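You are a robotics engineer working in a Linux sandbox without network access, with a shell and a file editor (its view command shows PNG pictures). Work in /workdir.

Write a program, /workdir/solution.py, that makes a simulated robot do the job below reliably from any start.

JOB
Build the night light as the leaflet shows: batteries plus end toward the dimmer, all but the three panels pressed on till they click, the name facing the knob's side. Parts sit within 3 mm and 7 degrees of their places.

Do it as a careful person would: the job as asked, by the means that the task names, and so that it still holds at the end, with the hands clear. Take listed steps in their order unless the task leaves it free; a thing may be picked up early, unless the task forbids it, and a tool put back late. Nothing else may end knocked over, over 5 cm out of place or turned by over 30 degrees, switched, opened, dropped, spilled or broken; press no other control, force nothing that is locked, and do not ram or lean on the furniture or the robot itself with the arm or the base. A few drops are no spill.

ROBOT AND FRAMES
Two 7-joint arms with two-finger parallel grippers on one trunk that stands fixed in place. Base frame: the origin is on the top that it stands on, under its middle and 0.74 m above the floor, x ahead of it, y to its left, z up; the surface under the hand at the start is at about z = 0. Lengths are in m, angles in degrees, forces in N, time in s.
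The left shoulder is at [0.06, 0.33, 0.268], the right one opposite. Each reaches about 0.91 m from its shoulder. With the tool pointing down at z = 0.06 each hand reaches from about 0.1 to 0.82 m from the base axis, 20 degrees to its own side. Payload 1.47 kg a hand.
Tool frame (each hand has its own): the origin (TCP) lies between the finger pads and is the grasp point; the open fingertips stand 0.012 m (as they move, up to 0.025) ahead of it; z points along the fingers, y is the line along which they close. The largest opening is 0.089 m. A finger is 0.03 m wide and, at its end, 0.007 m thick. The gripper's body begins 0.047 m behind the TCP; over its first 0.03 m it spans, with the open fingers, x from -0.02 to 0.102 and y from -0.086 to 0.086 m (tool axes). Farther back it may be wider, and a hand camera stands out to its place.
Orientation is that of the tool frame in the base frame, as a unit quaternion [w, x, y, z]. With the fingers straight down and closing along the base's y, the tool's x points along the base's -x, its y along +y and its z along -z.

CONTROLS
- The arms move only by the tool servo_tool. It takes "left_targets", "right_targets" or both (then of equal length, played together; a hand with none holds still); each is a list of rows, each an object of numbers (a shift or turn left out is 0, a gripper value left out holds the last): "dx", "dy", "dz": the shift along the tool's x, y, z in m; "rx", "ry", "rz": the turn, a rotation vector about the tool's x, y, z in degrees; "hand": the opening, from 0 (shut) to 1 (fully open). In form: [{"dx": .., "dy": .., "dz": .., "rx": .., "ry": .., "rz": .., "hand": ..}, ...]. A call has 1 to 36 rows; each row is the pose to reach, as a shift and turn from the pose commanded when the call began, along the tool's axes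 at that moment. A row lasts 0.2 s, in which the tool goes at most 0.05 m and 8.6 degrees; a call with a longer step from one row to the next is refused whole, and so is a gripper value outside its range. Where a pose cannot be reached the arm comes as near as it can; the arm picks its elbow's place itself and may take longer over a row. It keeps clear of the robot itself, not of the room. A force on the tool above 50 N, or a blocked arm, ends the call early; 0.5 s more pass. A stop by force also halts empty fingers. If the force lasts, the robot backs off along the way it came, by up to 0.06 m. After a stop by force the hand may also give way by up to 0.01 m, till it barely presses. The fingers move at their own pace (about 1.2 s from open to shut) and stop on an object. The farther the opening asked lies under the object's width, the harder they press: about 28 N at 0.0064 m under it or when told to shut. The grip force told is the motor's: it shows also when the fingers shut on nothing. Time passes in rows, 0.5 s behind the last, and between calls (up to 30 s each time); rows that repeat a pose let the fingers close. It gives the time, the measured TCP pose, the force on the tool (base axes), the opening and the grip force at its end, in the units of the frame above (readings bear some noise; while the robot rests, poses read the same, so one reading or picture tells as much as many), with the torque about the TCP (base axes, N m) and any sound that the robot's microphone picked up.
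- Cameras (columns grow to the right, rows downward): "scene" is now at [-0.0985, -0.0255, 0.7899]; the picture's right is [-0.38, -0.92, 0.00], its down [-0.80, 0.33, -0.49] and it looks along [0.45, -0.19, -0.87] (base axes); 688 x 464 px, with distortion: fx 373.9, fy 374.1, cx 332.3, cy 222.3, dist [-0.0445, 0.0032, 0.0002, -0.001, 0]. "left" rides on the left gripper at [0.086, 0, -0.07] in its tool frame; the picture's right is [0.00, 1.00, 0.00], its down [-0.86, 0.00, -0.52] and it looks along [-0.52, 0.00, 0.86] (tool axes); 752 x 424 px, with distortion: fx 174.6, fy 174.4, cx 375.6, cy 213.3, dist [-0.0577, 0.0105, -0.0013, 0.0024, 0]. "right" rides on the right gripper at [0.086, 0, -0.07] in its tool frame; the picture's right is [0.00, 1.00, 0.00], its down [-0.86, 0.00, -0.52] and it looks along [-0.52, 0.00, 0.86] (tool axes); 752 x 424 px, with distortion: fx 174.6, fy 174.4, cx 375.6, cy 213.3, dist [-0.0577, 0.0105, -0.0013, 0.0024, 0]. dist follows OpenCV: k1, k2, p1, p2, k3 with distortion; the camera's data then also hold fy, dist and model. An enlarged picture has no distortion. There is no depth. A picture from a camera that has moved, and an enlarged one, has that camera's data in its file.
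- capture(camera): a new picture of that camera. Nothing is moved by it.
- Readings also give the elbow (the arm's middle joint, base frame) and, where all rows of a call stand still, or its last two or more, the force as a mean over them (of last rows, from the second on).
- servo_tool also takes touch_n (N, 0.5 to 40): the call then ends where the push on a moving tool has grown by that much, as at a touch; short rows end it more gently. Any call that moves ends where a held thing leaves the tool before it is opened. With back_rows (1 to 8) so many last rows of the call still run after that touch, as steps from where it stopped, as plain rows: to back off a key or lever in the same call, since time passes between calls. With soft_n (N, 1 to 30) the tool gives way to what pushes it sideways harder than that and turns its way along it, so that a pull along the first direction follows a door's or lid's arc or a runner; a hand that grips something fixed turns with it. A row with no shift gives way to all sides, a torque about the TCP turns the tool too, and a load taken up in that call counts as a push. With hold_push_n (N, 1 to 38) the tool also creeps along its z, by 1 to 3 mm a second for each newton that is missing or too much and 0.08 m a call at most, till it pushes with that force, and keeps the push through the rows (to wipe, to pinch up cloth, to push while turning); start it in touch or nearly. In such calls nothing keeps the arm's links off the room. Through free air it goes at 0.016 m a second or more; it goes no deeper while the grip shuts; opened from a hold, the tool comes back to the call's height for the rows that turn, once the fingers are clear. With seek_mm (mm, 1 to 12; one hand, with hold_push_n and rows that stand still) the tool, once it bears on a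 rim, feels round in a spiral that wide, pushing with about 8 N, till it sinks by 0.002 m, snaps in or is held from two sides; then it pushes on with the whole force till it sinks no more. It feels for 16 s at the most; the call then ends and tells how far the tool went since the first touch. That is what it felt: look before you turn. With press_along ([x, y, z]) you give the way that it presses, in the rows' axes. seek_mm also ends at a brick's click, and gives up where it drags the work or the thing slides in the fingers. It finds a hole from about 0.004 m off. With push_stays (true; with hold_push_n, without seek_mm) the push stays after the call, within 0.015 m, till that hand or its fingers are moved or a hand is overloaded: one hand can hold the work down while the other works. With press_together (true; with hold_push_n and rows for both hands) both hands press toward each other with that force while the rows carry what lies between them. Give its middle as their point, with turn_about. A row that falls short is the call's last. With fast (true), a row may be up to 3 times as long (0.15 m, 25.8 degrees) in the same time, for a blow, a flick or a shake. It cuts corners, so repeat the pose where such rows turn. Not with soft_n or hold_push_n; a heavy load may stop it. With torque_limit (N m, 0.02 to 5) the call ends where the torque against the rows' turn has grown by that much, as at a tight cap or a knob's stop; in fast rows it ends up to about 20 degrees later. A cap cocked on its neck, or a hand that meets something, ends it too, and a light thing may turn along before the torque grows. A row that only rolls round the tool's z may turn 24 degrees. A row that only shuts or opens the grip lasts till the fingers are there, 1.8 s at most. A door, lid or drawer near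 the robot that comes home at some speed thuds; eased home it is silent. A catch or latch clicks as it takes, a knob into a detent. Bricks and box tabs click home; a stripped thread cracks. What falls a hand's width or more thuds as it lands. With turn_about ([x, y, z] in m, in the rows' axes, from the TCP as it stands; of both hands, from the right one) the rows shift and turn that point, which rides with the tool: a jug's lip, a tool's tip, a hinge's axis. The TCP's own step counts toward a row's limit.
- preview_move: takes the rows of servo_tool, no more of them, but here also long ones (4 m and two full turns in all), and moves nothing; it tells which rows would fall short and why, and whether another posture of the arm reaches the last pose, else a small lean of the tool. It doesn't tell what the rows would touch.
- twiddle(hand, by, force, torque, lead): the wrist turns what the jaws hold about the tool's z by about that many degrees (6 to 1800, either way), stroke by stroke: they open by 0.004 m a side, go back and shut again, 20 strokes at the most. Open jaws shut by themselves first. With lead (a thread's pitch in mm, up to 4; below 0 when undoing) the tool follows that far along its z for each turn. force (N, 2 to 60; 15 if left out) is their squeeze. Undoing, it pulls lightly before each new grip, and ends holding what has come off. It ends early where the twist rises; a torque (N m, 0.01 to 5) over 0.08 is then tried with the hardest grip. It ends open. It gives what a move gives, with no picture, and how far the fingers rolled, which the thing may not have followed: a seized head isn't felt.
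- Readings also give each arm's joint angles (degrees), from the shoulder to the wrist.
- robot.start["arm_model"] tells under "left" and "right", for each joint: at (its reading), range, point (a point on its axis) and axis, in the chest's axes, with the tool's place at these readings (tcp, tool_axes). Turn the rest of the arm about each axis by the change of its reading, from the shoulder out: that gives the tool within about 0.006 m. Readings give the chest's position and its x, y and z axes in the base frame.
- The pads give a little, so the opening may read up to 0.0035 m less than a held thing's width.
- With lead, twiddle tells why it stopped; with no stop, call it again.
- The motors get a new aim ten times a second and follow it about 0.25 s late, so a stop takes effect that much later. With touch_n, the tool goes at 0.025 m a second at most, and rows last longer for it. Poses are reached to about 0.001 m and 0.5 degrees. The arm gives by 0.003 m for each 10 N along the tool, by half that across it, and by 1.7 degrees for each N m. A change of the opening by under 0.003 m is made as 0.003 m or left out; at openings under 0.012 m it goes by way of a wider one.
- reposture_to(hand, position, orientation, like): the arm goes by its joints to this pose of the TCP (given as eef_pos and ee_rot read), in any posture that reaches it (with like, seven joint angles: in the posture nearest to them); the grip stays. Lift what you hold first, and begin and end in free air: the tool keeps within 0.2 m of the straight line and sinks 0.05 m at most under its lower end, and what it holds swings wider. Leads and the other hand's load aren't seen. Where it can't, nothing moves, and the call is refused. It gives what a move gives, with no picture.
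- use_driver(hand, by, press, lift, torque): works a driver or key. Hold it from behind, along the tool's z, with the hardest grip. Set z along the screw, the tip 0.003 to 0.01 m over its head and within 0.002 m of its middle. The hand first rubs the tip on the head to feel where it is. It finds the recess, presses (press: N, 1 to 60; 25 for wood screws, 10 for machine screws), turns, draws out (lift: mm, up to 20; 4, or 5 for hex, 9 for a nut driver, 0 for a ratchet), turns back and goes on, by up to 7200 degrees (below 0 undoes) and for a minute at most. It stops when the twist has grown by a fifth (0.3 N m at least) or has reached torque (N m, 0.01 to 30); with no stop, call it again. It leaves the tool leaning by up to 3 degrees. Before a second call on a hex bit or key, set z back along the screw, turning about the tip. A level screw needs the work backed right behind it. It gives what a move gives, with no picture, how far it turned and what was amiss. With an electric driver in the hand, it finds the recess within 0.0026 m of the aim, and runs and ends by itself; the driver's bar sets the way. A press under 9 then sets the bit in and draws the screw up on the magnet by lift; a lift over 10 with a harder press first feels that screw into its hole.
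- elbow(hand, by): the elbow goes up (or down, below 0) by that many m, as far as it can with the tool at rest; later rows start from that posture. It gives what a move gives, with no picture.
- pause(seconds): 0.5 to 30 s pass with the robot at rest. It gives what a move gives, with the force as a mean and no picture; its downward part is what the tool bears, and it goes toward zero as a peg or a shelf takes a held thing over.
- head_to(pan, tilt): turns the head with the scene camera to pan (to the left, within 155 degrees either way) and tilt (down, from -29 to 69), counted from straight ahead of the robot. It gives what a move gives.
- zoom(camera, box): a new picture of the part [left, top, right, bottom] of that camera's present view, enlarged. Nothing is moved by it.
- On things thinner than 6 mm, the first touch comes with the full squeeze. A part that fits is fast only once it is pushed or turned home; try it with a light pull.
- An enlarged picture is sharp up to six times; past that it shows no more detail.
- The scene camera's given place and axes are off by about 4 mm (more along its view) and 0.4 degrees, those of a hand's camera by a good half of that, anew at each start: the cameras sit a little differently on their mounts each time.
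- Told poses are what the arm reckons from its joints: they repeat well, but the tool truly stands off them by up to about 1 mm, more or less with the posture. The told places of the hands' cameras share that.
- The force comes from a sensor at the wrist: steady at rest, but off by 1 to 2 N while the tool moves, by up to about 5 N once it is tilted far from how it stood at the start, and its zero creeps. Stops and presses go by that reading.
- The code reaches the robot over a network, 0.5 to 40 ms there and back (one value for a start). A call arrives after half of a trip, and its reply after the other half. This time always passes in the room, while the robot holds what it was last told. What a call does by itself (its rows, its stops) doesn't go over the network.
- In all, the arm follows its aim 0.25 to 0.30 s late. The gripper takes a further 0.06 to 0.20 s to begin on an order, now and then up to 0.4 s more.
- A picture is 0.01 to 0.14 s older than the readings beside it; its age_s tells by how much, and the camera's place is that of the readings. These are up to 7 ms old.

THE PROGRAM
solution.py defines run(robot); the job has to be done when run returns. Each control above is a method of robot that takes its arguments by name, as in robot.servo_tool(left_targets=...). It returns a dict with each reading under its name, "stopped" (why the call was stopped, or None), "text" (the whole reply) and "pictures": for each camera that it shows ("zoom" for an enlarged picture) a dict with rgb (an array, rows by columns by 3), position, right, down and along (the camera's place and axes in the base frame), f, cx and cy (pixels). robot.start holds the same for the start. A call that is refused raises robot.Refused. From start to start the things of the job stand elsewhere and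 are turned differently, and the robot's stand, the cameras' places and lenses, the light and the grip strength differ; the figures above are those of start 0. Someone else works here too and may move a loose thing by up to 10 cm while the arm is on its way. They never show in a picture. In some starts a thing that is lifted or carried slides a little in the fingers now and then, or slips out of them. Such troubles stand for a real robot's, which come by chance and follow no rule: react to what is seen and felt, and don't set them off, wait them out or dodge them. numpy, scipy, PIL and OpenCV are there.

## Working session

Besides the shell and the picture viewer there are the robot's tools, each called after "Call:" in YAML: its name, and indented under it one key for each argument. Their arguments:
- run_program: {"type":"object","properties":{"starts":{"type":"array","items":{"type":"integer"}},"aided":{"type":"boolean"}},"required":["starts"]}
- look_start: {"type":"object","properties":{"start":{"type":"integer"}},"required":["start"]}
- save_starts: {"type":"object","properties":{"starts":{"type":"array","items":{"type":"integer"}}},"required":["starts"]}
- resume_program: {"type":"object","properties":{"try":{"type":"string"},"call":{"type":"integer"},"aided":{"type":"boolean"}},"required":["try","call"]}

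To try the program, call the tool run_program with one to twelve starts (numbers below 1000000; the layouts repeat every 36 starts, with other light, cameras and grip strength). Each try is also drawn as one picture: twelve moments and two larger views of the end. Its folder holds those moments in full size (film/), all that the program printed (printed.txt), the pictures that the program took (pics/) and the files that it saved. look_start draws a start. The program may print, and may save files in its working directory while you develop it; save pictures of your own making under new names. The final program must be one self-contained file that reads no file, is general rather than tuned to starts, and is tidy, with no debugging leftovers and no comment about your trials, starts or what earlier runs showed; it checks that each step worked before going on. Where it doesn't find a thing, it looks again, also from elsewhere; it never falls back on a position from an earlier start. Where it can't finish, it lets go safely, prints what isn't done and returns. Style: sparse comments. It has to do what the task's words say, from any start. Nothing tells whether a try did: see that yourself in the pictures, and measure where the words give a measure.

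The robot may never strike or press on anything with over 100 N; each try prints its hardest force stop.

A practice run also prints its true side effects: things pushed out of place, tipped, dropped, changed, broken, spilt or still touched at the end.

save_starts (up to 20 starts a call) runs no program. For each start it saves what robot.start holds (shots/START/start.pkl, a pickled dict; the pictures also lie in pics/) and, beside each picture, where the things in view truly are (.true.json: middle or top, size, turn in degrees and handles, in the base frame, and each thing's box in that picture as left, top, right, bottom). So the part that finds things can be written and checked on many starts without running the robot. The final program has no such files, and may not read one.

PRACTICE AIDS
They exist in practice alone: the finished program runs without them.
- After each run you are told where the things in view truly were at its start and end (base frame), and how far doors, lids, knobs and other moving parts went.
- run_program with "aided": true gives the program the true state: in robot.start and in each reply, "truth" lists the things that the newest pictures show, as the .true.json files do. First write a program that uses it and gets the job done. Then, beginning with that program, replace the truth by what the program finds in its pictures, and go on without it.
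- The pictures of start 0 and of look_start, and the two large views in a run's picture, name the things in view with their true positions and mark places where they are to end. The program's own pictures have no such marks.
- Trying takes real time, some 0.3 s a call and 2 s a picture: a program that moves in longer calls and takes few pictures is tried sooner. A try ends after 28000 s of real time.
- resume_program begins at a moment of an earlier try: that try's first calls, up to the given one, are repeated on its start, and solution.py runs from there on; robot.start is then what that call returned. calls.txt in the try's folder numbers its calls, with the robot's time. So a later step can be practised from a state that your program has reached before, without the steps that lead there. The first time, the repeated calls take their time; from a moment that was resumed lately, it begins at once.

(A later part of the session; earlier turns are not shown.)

```bash
cd /workdir && ls src dev exp && cat dev/final.py && OMP_NUM_THREADS=1 python3 dev/final.py && wc solution.py
```

```text
dev:
brief.py
brief.sh
build.py
cal.py
cal2.py
cal3.py
cal4.py
cal5.py
cam.pkl
cam27.pkl
cases.py
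drops.py
e15.py
e16.py
env.py
fallen.pkl
fallen024.pkl
fallen027.pkl
fd.pkl
feas.py
feas2.py
final.py
last.sh
lay.py
lib0.py
loads.pkl
m_base.py
m_rest.py
meas.py
mock.py
mock2.py
mont.py
ortho.py
ov.py
plotlay.py
show.py
sub.py
t1.py
t10.py
t11.py
t12.py
t13.py
t14.py
t15.py
t16.py
t2.py
t3.py
t4.py
t5.py
t6.py
t7.py
t8.py
t9.py
t_300.py
t_300b.py
t_300c.py
t_300d.py
t_300e.py
t_alias.py
t_cover.py
t_coverstat.py
t_face.py
t_gl2.py
t_glimpse.py
t_high.py
t_ik.py
t_k.py
t_k2.py
t_k3.py
t_k4.py
t_k5.py
t_k6.py
t_load.py
t_load2.py
t_load3.py
t_m23.py
t_map.py
t_n.py
t_paths.py
t_s.py
t_side.py
t_side2.py
t_side3.py
t_slips.py
t_swing.py
t_tumble.py
t_way.py
t_white.py
tables.pkl
vw.py

exp:
c1.py
c2.py
common.py
dbg.py
drop.py
e1.py
e2.py
e3.py
e4.py
e5.py
e6.py
mode_all.py
mode_collect.py
mode_collect2.py
mode_over.py
mode_panels.py
mode_roll.py
mode_seat.py
mode_swing.py
prev.py
probe.py
quiet.py

src:
a_geom.py
b_solids.py
c_arms.py
d_parts.py
e_room.py
f_body.py
g_search.py
h_eyes.py
i_plans.py
j_finder.py
k_job.py
import glob,re,ast,sys,builtins,collections
text=''.join(open(f).read() for f in sorted(glob.glob('/workdir/src/*.py')))
text=''.join(l for l in text.splitlines(True) if not re.match(r'\s*(log|report)\(',l))
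open('/workdir/solution.py','w').write(text)
tree=ast.parse(text)
loads=collections.Counter([n.id for n in ast.walk(tree) if isinstance(n,ast.Name) and isinstance(n.ctx,ast.Load)]+[n.attr for n in ast.walk(tree) if isinstance(n,ast.Attribute) and isinstance(n.ctx,ast.Load)])
top=set()
for n in tree.body:
    if isinstance(n,(ast.FunctionDef,ast.ClassDef)): top.add(n.name)
    if isinstance(n,ast.Assign): top|={x.id for t in n.targets for x in ast.walk(t) if isinstance(x,ast.Name)}
    if isinstance(n,(ast.Import,ast.ImportFrom)): top|={a.asname or a.name for a in n.names}
print('unused top',[t for t in top if not loads[t]])
print('unused methods',[f.name for c in tree.body if isinstance(c,ast.ClassDef) for f in c.body if isinstance(f,ast.FunctionDef) and not loads[f.name] and f.name[0]!='_'])
print('unused attrs',{n.attr for n in ast.walk(tree) if isinstance(n,ast.Attribute) and isinstance(n.ctx,ast.Store) and not loads[n.attr]})
for f in [g for n in tree.body for g in ([n] if isinstance(n,ast.FunctionDef) else n.body if isinstance(n,ast.ClassDef) else []) if isinstance(g,ast.FunctionDef)]:
    st={n.id for n in ast.walk(f) if isinstance(n,ast.Name) and isinstance(n.ctx,ast.Store)}|{a.arg for n in ast.walk(f) if isinstance(n,ast.arguments) for a in n.args+[x for x in (n.vararg,n.kwarg) if x]}|{n.name for n in ast.walk(f) if isinstance(n,(ast.FunctionDef,ast.ExceptHandler)) and n is not f and n.name}
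    ld={n.id for n in ast.walk(f) if isinstance(n,ast.Name) and isinstance(n.ctx,ast.Load)}
    if st-ld-{'_'}: print('unused in',f.name,st-ld-{'_'})
    if ld-st-top-set(dir(builtins)): print('UNDEFINED in',f.name,ld-st-top-set(dir(builtins)))
print(len(text.splitlines()),'lines; longest',sorted(map(len,text.splitlines()))[-8:], 'over 130:',sum(len(l)>130 for l in text.splitlines()))
unused top ['run']
unused methods []
unused attrs set()
2323 lines; longest [126, 127, 127, 127, 127, 128, 129, 129] over 130: 0
  2323  14853 120179 solution.py
```

```bash
cd /workdir && cp solution.py /tmp/final_043.py && grep -n "#" solution.py | head -150 && grep -n "open(\|truth\|pickle\|import \|print(" solution.py
```

```text
18:# ---------------------------------------------------------------- frames
87:# ---------------------------------------------------------------- shapes
96:# Hue in degrees, how far it may stray, and the least saturation.
194:# ---------------------------------------------------------------- fitting shapes to pictures
271:    # Bare metal shows its creases too, but not the edges that lie in its shadow.
372:# ---------------------------------------------------------------- the arms' kinematics and bulk
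411:# By link, in mm from the shoulder of the upright left arm; the right arm is its mirror image.
493:# ---------------------------------------------------------------- the things of the job
494:# Each has its origin under its middle. On the base x points to the dimmer and -y to the knob's side.
568:# The bare shapes by which the two long parts are seen when they are not the right way up.
598:# The table's boxes are the two walls of its corner and the room kept for what stands in its far corners.
634:# How each thing stands when it is laid out or has landed well, and roughly how else the small ones may fall.
638:# How a part can be set on the table, in stages that lead to its seat: a long part is turned over by way of its end.
672:# ---------------------------------------------------------------- planning free ways
675:# The robot itself refuses to come closer than this to its other arm and to the same arm.
854:        # With the upper arm upright, its first and third joints may make up for each other.
970:# ---------------------------------------------------------------- moving and taking pictures
980:# A picture that shows too little can also end a step in the arithmetic.
1089:# ---------------------------------------------------------------- finding things in pictures
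1323:# ---------------------------------------------------------------- choosing grasps
1325:# In mm: width between the pads, openings to come and to let go with, height of the fingertips on the part,
1326:# how far over its seat it first meets the night light, and how far at most it rests if it went in right.
1333:# In mm: how high up a fallen panel can be taken by its edges, and its width there.
1335:# The way round that a battery is taken slantwise, how far past its middle, and its width there.
1337:# The pose is the tool's in the part's frame. Only a final grasp will do for bringing the part into its seat.
1355:        # A camera that comes close over the cover would see nothing of the base.
1548:# ---------------------------------------------------------------- keeping track of the things
1671:        # Views from several places disagree a little, so each is judged by itself.
1680:        # A thing's size tells how far off it is, which makes up for a camera that sits too high or too low.
1727:            # A long part also fits fairly well some way along its length, the strip by a whole number of lights.
1846:        # Too little shows of a panel or the knob to tell how they have slid; that is felt instead.
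1853:            # One picture hardly tells a slide from a shift, but parts slide straight down.
1858:            # A long part may also have swung round between the pads.
1887:# ---------------------------------------------------------------- the job
1890:# Where a hand may look from: x, y toward its own side, and the way that its camera faces.
1908:    # ---- getting about
1957:        # The arm gives askew, so a straight push has to be aimed a little toward its shoulder.
1979:    # ---- finding
2042:    # ---- handling
2095:        # The corner of a slanted finger may just reach the table.
2158:        # A hand that slants across the base sees badly how far off things are in that direction.
2:import contextlib
3:import copy
4:import functools
5:import itertools
6:from collections import namedtuple
8:import cv2
9:import numpy as np
10:from scipy.sparse.csgraph import shortest_path
11:from scipy.spatial.distance import cdist
12:from scipy.spatial.transform import Rotation
1587:def shows_print(views, pose):
1715:            right = (sight < 0) == (name != "name" or shows_print(squarest, pose))
2230:            print(f"The {name} is pressed fully down, but no click was heard.")
2298:                print(f"Trouble: {trouble}.")
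2321:            print(f"Trouble: {trouble}.")
2323:    print(f"Not done: {', '.join(undone)}." if undone else "The night light is built.")
```

Call:
run_program:
  starts: [400,401,402,403,404,405,406,407,408,409,410,411]

```text
start 400: the program ran to its end; ended at 636 s after 562 calls; force stops 0; side effects: none; picture: runs/043_start400/film.png
truly, at the start (base frame, m): night light base middle [0.333, -0.176, 0.026], turned 153.0 degrees; yellow moon panel middle [0.444, -0.424, 0.046], turned -106.0 degrees; blue name panel middle [0.418, -0.516, 0.06], turned -106.0 degrees; pink star panel middle [0.465, -0.352, 0.046], turned -106.0 degrees; battery middle [0.26, 0.029, 0.013], turned -102.0 degrees; battery middle [0.309, 0.019, 0.013], turned -102.0 degrees; white light strip middle [0.404, 0.104, 0.007], turned -64.0 degrees; wooden cover middle [0.234, -0.38, 0.018], turned -59.0 degrees; dimmer knob middle [0.191, -0.164, 0.009], turned -79.0 degrees; battery board middle [0.283, 0.025, 0.005], turned -102.0 degrees; panel stand middle [0.439, -0.443, 0.009], turned -106.0 degrees; leaflet middle [0.631, -0.309, 0.133], turned -89.0 degrees; pillar candle middle [0.65, -0.75, 0.055], turned -83.0 degrees
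truly, at the end (base frame, m): night light base middle [0.333, -0.176, 0.026], turned 153.0 degrees; yellow moon panel middle [0.384, -0.216, 0.073], turned 153.0 degrees; blue name panel middle [0.327, -0.187, 0.087], turned 153.0 degrees; pink star panel middle [0.271, -0.158, 0.073], turned 153.0 degrees; battery middle [0.336, -0.165, 0.024], turned 153.0 degrees; battery middle [0.392, -0.193, 0.024], turned 153.0 degrees; white light strip middle [0.327, -0.187, 0.024], turned -27.0 degrees; wooden cover middle [0.333, -0.176, 0.026], turned 153.0 degrees; dimmer knob middle [0.277, -0.135, 0.053], turned -105.0 degrees
The night light is built.

start 401: the program ran to its end; ended at 629 s after 556 calls; force stops 0; side effects: none; picture: runs/043_start401/film.png
truly, at the start (base frame, m): night light base middle [0.348, 0.013, 0.026], turned 145.0 degrees; yellow moon panel middle [0.389, -0.204, 0.046], turned -90.0 degrees; blue name panel middle [0.389, -0.299, 0.06], turned -90.0 degrees; pink star panel middle [0.39, -0.129, 0.046], turned -90.0 degrees; battery middle [0.112, 0.132, 0.013], turned -84.0 degrees; battery middle [0.161, 0.137, 0.013], turned -84.0 degrees; white light strip middle [0.362, 0.196, 0.007], turned 156.0 degrees; wooden cover middle [0.144, -0.121, 0.018], turned -93.0 degrees; dimmer knob middle [0.137, 0.054, 0.009], turned 80.0 degrees; leaflet middle [0.58, -0.024, 0.133], turned -93.0 degrees; panel stand middle [0.389, -0.224, 0.009], turned -90.0 degrees; battery board middle [0.135, 0.134, 0.005], turned -84.0 degrees
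truly, at the end (base frame, m): night light base middle [0.348, 0.013, 0.026], turned 145.0 degrees; yellow moon panel middle [0.393, -0.034, 0.073], turned 145.0 degrees; blue name panel middle [0.341, 0.003, 0.087], turned 145.0 degrees; pink star panel middle [0.288, 0.039, 0.073], turned 145.0 degrees; battery middle [0.353, 0.023, 0.024], turned 144.0 degrees; white light strip middle [0.341, 0.002, 0.024], turned 145.0 degrees; wooden cover middle [0.348, 0.013, 0.026], turned 145.0 degrees; dimmer knob middle [0.299, 0.061, 0.053], turned 41.0 degrees
The night light is built.

start 402: the program ran to its end; ended at 646 s after 557 calls; force stops 0; side effects: none; picture: runs/043_start402/film.png
truly, at the start (base frame, m): night light base middle [0.393, -0.121, 0.026], turned -82.0 degrees; yellow moon panel middle [0.406, -0.432, 0.046], turned -80.0 degrees; blue name panel middle [0.423, -0.526, 0.06], turned -80.0 degrees; pink star panel middle [0.394, -0.358, 0.046], turned -80.0 degrees; battery middle [0.242, -0.079, 0.013], turned -98.0 degrees; battery middle [0.292, -0.086, 0.013], turned -98.0 degrees; white light strip middle [0.276, -0.232, 0.007], turned 67.0 degrees; wooden cover middle [0.217, -0.429, 0.018], turned 104.0 degrees; dimmer knob middle [0.29, 0.074, 0.009], turned 152.0 degrees; leaflet middle [0.596, -0.106, 0.133], turned -90.0 degrees; battery board middle [0.266, -0.082, 0.005], turned -98.0 degrees; panel stand middle [0.41, -0.452, 0.009], turned -80.0 degrees
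truly, at the end (base frame, m): night light base middle [0.393, -0.12, 0.026], turned -82.0 degrees; yellow moon panel middle [0.396, -0.055, 0.073], turned -82.0 degrees; blue name panel middle [0.406, -0.118, 0.087], turned -81.0 degrees; pink star panel middle [0.415, -0.181, 0.073], turned -81.0 degrees; battery middle [0.382, -0.124, 0.025], turned -82.0 degrees; battery middle [0.373, -0.063, 0.024], turned -82.0 degrees; white light strip middle [0.405, -0.118, 0.024], turned 98.0 degrees; wooden cover middle [0.393, -0.12, 0.026], turned -82.0 degrees; dimmer knob middle [0.392, -0.189, 0.053], turned 158.0 degrees
The night light is built.

start 403: the program ran to its end; ended at 720 s after 631 calls; force stops 0; side effects: none; picture: runs/043_start403/film.png
truly, at the start (base frame, m): night light base middle [0.229, -0.222, 0.026], turned -69.0 degrees; yellow moon panel middle [0.351, -0.316, 0.046], turned -93.0 degrees; blue name panel middle [0.347, -0.411, 0.06], turned -93.0 degrees; pink star panel middle [0.354, -0.241, 0.046], turned -93.0 degrees; battery middle [0.122, 0.029, 0.013], turned -91.0 degrees; battery middle [0.172, 0.028, 0.013], turned -91.0 degrees; white light strip middle [0.32, 0.061, 0.007], turned -67.0 degrees; wooden cover middle [0.196, -0.462, 0.018], turned -53.0 degrees; dimmer knob middle [0.307, -0.071, 0.009], turned -97.0 degrees; panel stand middle [0.35, -0.336, 0.009], turned -93.0 degrees; leaflet middle [0.509, -0.263, 0.133], turned -91.0 degrees; pillar candle middle [0.6, -0.75, 0.055], turned -83.0 degrees
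truly, at the end (base frame, m): night light base middle [0.229, -0.222, 0.026], turned -69.0 degrees; yellow moon panel middle [0.217, -0.158, 0.073], turned -69.0 degrees; blue name panel middle [0.241, -0.218, 0.087], turned -69.0 degrees; pink star panel middle [0.265, -0.278, 0.073], turned -69.0 degrees; white light strip middle [0.241, -0.218, 0.024], turned -69.0 degrees; wooden cover middle [0.229, -0.222, 0.026], turned -69.0 degrees; dimmer knob middle [0.243, -0.29, 0.053], turned -13.0 degrees
Trouble: the knob is not seen well from near.
Trouble: the knob lies differently.
The night light is built.

start 404: the program ran to its end; ended at 777 s after 628 calls; force stops 0; side effects: none; picture: runs/043_start404/film.png
truly, at the start (base frame, m): night light base middle [0.369, -0.09, 0.026], turned 11.0 degrees; yellow moon panel middle [0.428, -0.327, 0.046], turned -90.0 degrees; blue name panel middle [0.428, -0.422, 0.06], turned -90.0 degrees; pink star panel middle [0.429, -0.252, 0.046], turned -90.0 degrees; battery middle [0.153, 0.082, 0.013], turned -89.0 degrees; battery middle [0.203, 0.083, 0.013], turned -89.0 degrees; white light strip middle [0.382, 0.062, 0.007], turned 139.0 degrees; wooden cover middle [0.13, -0.143, 0.018], turned -44.0 degrees; dimmer knob middle [0.292, 0.199, 0.009], turned 26.0 degrees; panel stand middle [0.428, -0.347, 0.009], turned -90.0 degrees; leaflet middle [0.626, -0.107, 0.133], turned -95.0 degrees; battery board middle [0.177, 0.082, 0.005], turned -89.0 degrees
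truly, at the end (base frame, m): night light base middle [0.369, -0.091, 0.026], turned 11.0 degrees; yellow moon panel middle [0.303, -0.09, 0.073], turned 11.0 degrees; blue name panel middle [0.367, -0.078, 0.087], turned 11.0 degrees; pink star panel middle [0.429, -0.065, 0.073], turned 11.0 degrees; white light strip middle [0.366, -0.078, 0.024], turned -169.0 degrees; wooden cover middle [0.369, -0.091, 0.026], turned 11.0 degrees; dimmer knob middle [0.438, -0.088, 0.053], turned -18.0 degrees
The night light is built.

start 405: the program ran to its end; ended at 650 s after 559 calls; force stops 0; side effects: none; picture: runs/043_start405/film.png
truly, at the start (base frame, m): night light base middle [0.253, -0.063, 0.026], turned 12.0 degrees; yellow moon panel middle [0.346, -0.349, 0.046], turned -98.0 degrees; blue name panel middle [0.333, -0.443, 0.06], turned -98.0 degrees; pink star panel middle [0.356, -0.275, 0.046], turned -98.0 degrees; battery middle [0.148, 0.063, 0.013], turned -98.0 degrees; battery middle [0.198, 0.056, 0.013], turned -98.0 degrees; white light strip middle [0.171, 0.233, 0.007], turned -134.0 degrees; wooden cover middle [0.209, -0.246, 0.018], turned 79.0 degrees; dimmer knob middle [0.413, 0.037, 0.009], turned 10.0 degrees; leaflet middle [0.554, -0.061, 0.133], turned -89.0 degrees; panel stand middle [0.343, -0.369, 0.009], turned -98.0 degrees; battery board middle [0.172, 0.06, 0.005], turned -98.0 degrees
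truly, at the end (base frame, m): night light base middle [0.251, -0.064, 0.026], turned 12.0 degrees; yellow moon panel middle [0.186, -0.064, 0.073], turned 12.0 degrees; blue name panel middle [0.248, -0.051, 0.087], turned 12.0 degrees; pink star panel middle [0.312, -0.037, 0.073], turned 12.0 degrees; battery middle [0.195, -0.087, 0.024], turned 12.0 degrees; battery middle [0.256, -0.074, 0.024], turned 12.0 degrees; white light strip middle [0.249, -0.051, 0.024], turned -168.0 degrees; wooden cover middle [0.251, -0.064, 0.026], turned 12.0 degrees; dimmer knob middle [0.32, -0.06, 0.053], turned 22.0 degrees
Trouble: the strip is not seen well from near.
Trouble: the strip lies differently.
The night light is built.

start 406: the program ran to its end; ended at 788 s after 659 calls; force stops 0; side effects: none; picture: runs/043_start406/film.png
truly, at the start (base frame, m): night light base middle [0.204, -0.263, 0.026], turned -102.0 degrees; yellow moon panel middle [0.346, -0.493, 0.046], turned -95.0 degrees; blue name panel middle [0.338, -0.587, 0.06], turned -95.0 degrees; pink star panel middle [0.353, -0.418, 0.046], turned -95.0 degrees; battery middle [0.252, -0.095, 0.013], turned -72.0 degrees; battery middle [0.3, -0.079, 0.013], turned -72.0 degrees; white light strip middle [0.368, -0.263, 0.007], turned 99.0 degrees; wooden cover middle [0.16, -0.487, 0.018], turned -41.0 degrees; dimmer knob middle [0.276, 0.01, 0.009], turned 57.0 degrees; panel stand middle [0.345, -0.513, 0.009], turned -95.0 degrees; battery board middle [0.275, -0.088, 0.005], turned -72.0 degrees; leaflet middle [0.609, -0.299, 0.133], turned -98.0 degrees
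truly, at the end (base frame, m): night light base middle [0.204, -0.263, 0.026], turned -102.0 degrees; yellow moon panel middle [0.23, -0.202, 0.073], turned -101.0 degrees; blue name panel middle [0.217, -0.266, 0.087], turned -101.0 degrees; pink star panel middle [0.204, -0.329, 0.073], turned -102.0 degrees; battery middle [0.193, -0.263, 0.025], turned -102.0 degrees; battery middle [0.205, -0.202, 0.024], turned -102.0 degrees; white light strip middle [0.217, -0.266, 0.024], turned 78.0 degrees; wooden cover middle [0.204, -0.263, 0.026], turned -101.0 degrees; dimmer knob middle [0.179, -0.327, 0.053], turned 111.0 degrees
Trouble: the strip is not seen well from near.
Trouble: the strip lies differently.
The night light is built.

start 407: the program ran to its end; ended at 732 s after 664 calls; force stops 0; side effects: none; picture: runs/043_start407/film.png
truly, at the start (base frame, m): night light base middle [0.305, -0.246, 0.026], turned -85.0 degrees; yellow moon panel middle [0.406, -0.34, 0.046], turned -97.0 degrees; blue name panel middle [0.394, -0.434, 0.06], turned -97.0 degrees; pink star panel middle [0.415, -0.265, 0.046], turned -97.0 degrees; battery middle [0.313, -0.046, 0.013], turned -79.0 degrees; battery middle [0.362, -0.037, 0.013], turned -79.0 degrees; white light strip middle [0.474, -0.1, 0.007], turned -94.0 degrees; wooden cover middle [0.205, -0.457, 0.018], turned -49.0 degrees; dimmer knob middle [0.208, -0.171, 0.009], turned 37.0 degrees; leaflet middle [0.642, -0.14, 0.133], turned -90.0 degrees; panel stand middle [0.403, -0.36, 0.009], turned -97.0 degrees; battery board middle [0.336, -0.042, 0.005], turned -79.0 degrees; pillar candle middle [0.65, -0.75, 0.055], turned -83.0 degrees
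truly, at the end (base frame, m): night light base middle [0.304, -0.247, 0.026], turned -85.0 degrees; yellow moon panel middle [0.311, -0.182, 0.073], turned -85.0 degrees; blue name panel middle [0.316, -0.245, 0.087], turned -85.0 degrees; pink star panel middle [0.322, -0.31, 0.073], turned -85.0 degrees; battery middle [0.288, -0.188, 0.024], turned -86.0 degrees; battery middle [0.293, -0.249, 0.024], turned -85.0 degrees; white light strip middle [0.317, -0.245, 0.024], turned 95.0 degrees; wooden cover middle [0.304, -0.247, 0.026], turned -85.0 degrees; dimmer knob middle [0.298, -0.315, 0.053], turned 12.0 degrees
Trouble: the moon has not gone in.
The night light is built.

start 408: the program ran to its end; ended at 775 s after 620 calls; force stops 0; side effects: nl cover is still touched; picture: runs/043_start408/film.png
truly, at the start (base frame, m): night light base middle [0.124, -0.172, 0.026], turned -88.0 degrees; yellow moon panel middle [0.311, -0.351, 0.046], turned -109.0 degrees; blue name panel middle [0.28, -0.441, 0.06], turned -109.0 degrees; pink star panel middle [0.336, -0.281, 0.046], turned -109.0 degrees; battery middle [0.226, 0.019, 0.013], turned -91.0 degrees; battery middle [0.276, 0.018, 0.013], turned -91.0 degrees; white light strip middle [0.431, 0.153, 0.007], turned 72.0 degrees; wooden cover middle [0.303, -0.143, 0.018], turned -169.0 degrees; dimmer knob middle [0.148, 0.145, 0.009], turned 163.0 degrees; panel stand middle [0.305, -0.37, 0.009], turned -109.0 degrees; leaflet middle [0.591, -0.218, 0.133], turned -90.0 degrees; battery board middle [0.25, 0.018, 0.005], turned -91.0 degrees
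truly, at the end (base frame, m): night light base middle [0.124, -0.171, 0.026], turned -88.0 degrees; yellow moon panel middle [0.135, -0.107, 0.073], turned -89.0 degrees; blue name panel middle [0.137, -0.171, 0.087], turned -89.0 degrees; pink star panel middle [0.138, -0.235, 0.073], turned -89.0 degrees; battery middle [0.113, -0.173, 0.024], turned -88.0 degrees; battery middle [0.111, -0.111, 0.024], turned -88.0 degrees; white light strip middle [0.137, -0.171, 0.024], turned -88.0 degrees; wooden cover middle [0.124, -0.171, 0.026], turned -89.0 degrees; dimmer knob middle [0.115, -0.239, 0.053], turned -96.0 degrees
Trouble: the knob is not seen well from near.
Trouble: the knob lies differently.
The night light is built.

start 409: the program ran to its end; ended at 673 s after 563 calls; force stops 0; side effects: none; picture: runs/043_start409/film.png
truly, at the start (base frame, m): night light base middle [0.237, -0.179, 0.026], turned 143.0 degrees; yellow moon panel middle [0.416, -0.13, 0.046], turned -55.0 degrees; blue name panel middle [0.47, -0.208, 0.06], turned -55.0 degrees; pink star panel middle [0.374, -0.068, 0.046], turned -55.0 degrees; battery middle [0.138, -0.033, 0.013], turned -52.0 degrees; battery middle [0.177, -0.002, 0.013], turned -52.0 degrees; white light strip middle [0.277, 0.029, 0.007], turned 110.0 degrees; wooden cover middle [0.347, -0.389, 0.018], turned -82.0 degrees; dimmer knob middle [0.134, -0.248, 0.009], turned -125.0 degrees; leaflet middle [0.575, 0.032, 0.133], turned -47.0 degrees; panel stand middle [0.427, -0.146, 0.009], turned -55.0 degrees; battery board middle [0.156, -0.018, 0.005], turned -52.0 degrees
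truly, at the end (base frame, m): night light base middle [0.236, -0.18, 0.026], turned 143.0 degrees; yellow moon panel middle [0.279, -0.229, 0.073], turned 143.0 degrees; blue name panel middle [0.228, -0.19, 0.087], turned 143.0 degrees; pink star panel middle [0.177, -0.152, 0.073], turned 143.0 degrees; white light strip middle [0.228, -0.19, 0.024], turned -37.0 degrees; wooden cover middle [0.236, -0.18, 0.026], turned 143.0 degrees; dimmer knob middle [0.189, -0.13, 0.053], turned 171.0 degrees
The night light is built.

start 410: the program ran to its end; ended at 545 s after 422 calls; force stops 0; side effects: nl cell1 on the floor; picture: runs/043_start410/film.png
truly, at the start (base frame, m): night light base middle [0.314, -0.037, 0.026], turned -4.0 degrees; yellow moon panel middle [0.341, -0.204, 0.046], turned -81.0 degrees; blue name panel middle [0.356, -0.298, 0.06], turned -81.0 degrees; pink star panel middle [0.33, -0.13, 0.046], turned -81.0 degrees; battery middle [0.083, 0.165, 0.013], turned -74.0 degrees; battery middle [0.131, 0.179, 0.013], turned -74.0 degrees; white light strip middle [0.226, 0.338, 0.007], turned -72.0 degrees; wooden cover middle [0.079, -0.124, 0.018], turned 14.0 degrees; dimmer knob middle [0.339, 0.154, 0.009], turned -143.0 degrees; leaflet middle [0.539, 0.034, 0.133], turned -93.0 degrees; panel stand middle [0.344, -0.224, 0.009], turned -81.0 degrees; battery board middle [0.106, 0.171, 0.005], turned -74.0 degrees
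truly, at the end (base frame, m): night light base middle [0.314, -0.037, 0.026], turned -4.0 degrees; yellow moon panel middle [0.341, -0.204, 0.046], turned -81.0 degrees; blue name panel middle [0.356, -0.298, 0.06], turned -81.0 degrees; pink star panel middle [0.33, -0.13, 0.046], turned -81.0 degrees; battery middle [0.083, 0.165, 0.013], turned -74.0 degrees; battery middle [0.476, 0.573, -0.733], turned -124.0 degrees; white light strip middle [0.226, 0.338, 0.007], turned -72.0 degrees; wooden cover middle [0.079, -0.124, 0.018], turned 14.0 degrees; dimmer knob middle [0.339, 0.154, 0.009], turned -143.0 degrees
Trouble: stopped (right hand): the held thing left the tool; the commanded pose is now the measured one.
Trouble: the first battery is not where it seemed to be.
Trouble: the first battery is not where it seemed to be.
Trouble: the first battery is not where it seemed to be.
Trouble: the first battery is not where it seemed to be.
Trouble: the first battery is not where it seemed to be.
Trouble: reposture_to was refused: it found no way there; nothing moved.
Trouble: the first battery is not where it seemed to be.
Trouble: the first battery is not where it seemed to be.
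Trouble: the first battery is not where it seemed to be.
Trouble: reposture_to was refused: it found no way there; nothing moved.
Trouble: the first battery is not where it seemed to be.
Trouble: the first battery is not where it seemed to be.
Not done: first battery, second battery, strip, cover, knob, star, moon, name.

start 411: the program ran to its end; ended at 758 s after 623 calls; force stops 0; side effects: none; picture: runs/043_start411/film.png
truly, at the start (base frame, m): night light base middle [0.329, -0.105, 0.026], turned 179.0 degrees; yellow moon panel middle [0.421, -0.421, 0.046], turned -93.0 degrees; blue name panel middle [0.417, -0.515, 0.06], turned -93.0 degrees; pink star panel middle [0.425, -0.346, 0.046], turned -93.0 degrees; battery middle [0.209, 0.031, 0.013], turned -108.0 degrees; battery middle [0.257, 0.015, 0.013], turned -108.0 degrees; white light strip middle [0.214, 0.197, 0.007], turned -74.0 degrees; wooden cover middle [0.206, -0.266, 0.018], turned -49.0 degrees; dimmer knob middle [0.344, 0.143, 0.009], turned 1.0 degrees; battery board middle [0.232, 0.023, 0.005], turned -108.0 degrees; leaflet middle [0.6, -0.113, 0.133], turned -96.0 degrees; panel stand middle [0.42, -0.441, 0.009], turned -93.0 degrees
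truly, at the end (base frame, m): night light base middle [0.328, -0.105, 0.026], turned 179.0 degrees; yellow moon panel middle [0.391, -0.12, 0.073], turned 179.0 degrees; blue name panel middle [0.327, -0.118, 0.087], turned 179.0 degrees; pink star panel middle [0.263, -0.117, 0.073], turned 178.0 degrees; battery middle [0.388, -0.096, 0.024], turned 178.0 degrees; battery middle [0.326, -0.094, 0.024], turned 178.0 degrees; white light strip middle [0.327, -0.118, 0.024], turned -1.0 degrees; wooden cover middle [0.328, -0.105, 0.026], turned 178.0 degrees; dimmer knob middle [0.26, -0.092, 0.053], turned -68.0 degrees
Trouble: the left arm took another posture.
Trouble: the knob is not seen well from near.
Trouble: the knob is not where it seemed to be.
The night light is built.
```

```bash
cd /workdir && ls runs/043_start408 runs/043_start410 && cat runs/043_start410/calls.txt | cut -c1-220 | head -90
```

```text
runs/043_start408:
calls.txt
film
film.png
pics
printed.txt
solution.py

runs/043_start410:
calls.txt
film
film.png
pics
printed.txt
solution.py
1 6.1 s reposture_to
2 8.1 s reposture_to
3 10.3 s reposture_to
4 12.5 s reposture_to
5 13.6 s pause
6 13.6 s zoom
7 13.6 s zoom
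8 14.7 s head_to
9 15.7 s pause
10 15.7 s capture
11 15.8 s zoom
12 15.8 s zoom
13 15.8 s zoom
14 15.9 s zoom
15 15.9 s zoom
16 16.0 s zoom
17 29.3 s servo_tool
18 30.1 s reposture_to
19 33.0 s reposture_to
20 35.2 s reposture_to
21 37.8 s reposture_to
22 38.8 s pause
23 38.8 s zoom
24 39.9 s servo_tool
25 45.1 s servo_tool
26 46.1 s pause
27 46.1 s zoom
28 47.5 s servo_tool
29 48.4 s servo_tool
30 49.1 s servo_tool
31 50.4 s servo_tool
32 51.4 s servo_tool
33 52.7 s servo_tool
34 53.7 s pause
35 53.7 s zoom
36 54.9 s reposture_to
37 55.9 s reposture_to
38 56.9 s reposture_to
39 57.8 s reposture_to
40 58.8 s reposture_to
41 59.8 s reposture_to
42 60.8 s reposture_to
43 61.7 s reposture_to
44 63.0 s reposture_to
45 65.0 s pause
46 65.9 s reposture_to
47 68.3 s reposture_to
48 70.9 s reposture_to
49 73.1 s servo_tool
50 74.1 s pause
51 74.1 s zoom
52 74.9 s reposture_to
53 77.8 s reposture_to
54 80.7 s reposture_to
55 81.7 s pause
56 81.7 s zoom
57 82.5 s reposture_to
58 85.5 s reposture_to
59 86.5 s pause
60 86.5 s zoom
61 89.1 s pause
62 89.8 s reposture_to
63 92.0 s reposture_to
64 93.5 s reposture_to
65 94.6 s reposture_to
66 95.6 s head_to
67 96.6 s pause
68 96.6 s capture
69 96.7 s zoom
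70 96.7 s zoom
71 96.7 s zoom
72 96.8 s zoom
73 96.8 s zoom
74 96.8 s zoom
75 101.6 s reposture_to
76 103.1 s reposture_to
77 105.4 s reposture_to
78 106.9 s reposture_to
79 108.2 s reposture_to
80 109.2 s pause
81 109.2 s zoom
82 112.2 s reposture_to
83 114.2 s reposture_to
84 116.2 s reposture_to
85 117.2 s pause
86 117.2 s zoom
87 119.6 s reposture_to
88 122.0 s reposture_to
89 123.0 s pause
90 123.0 s zoom
```

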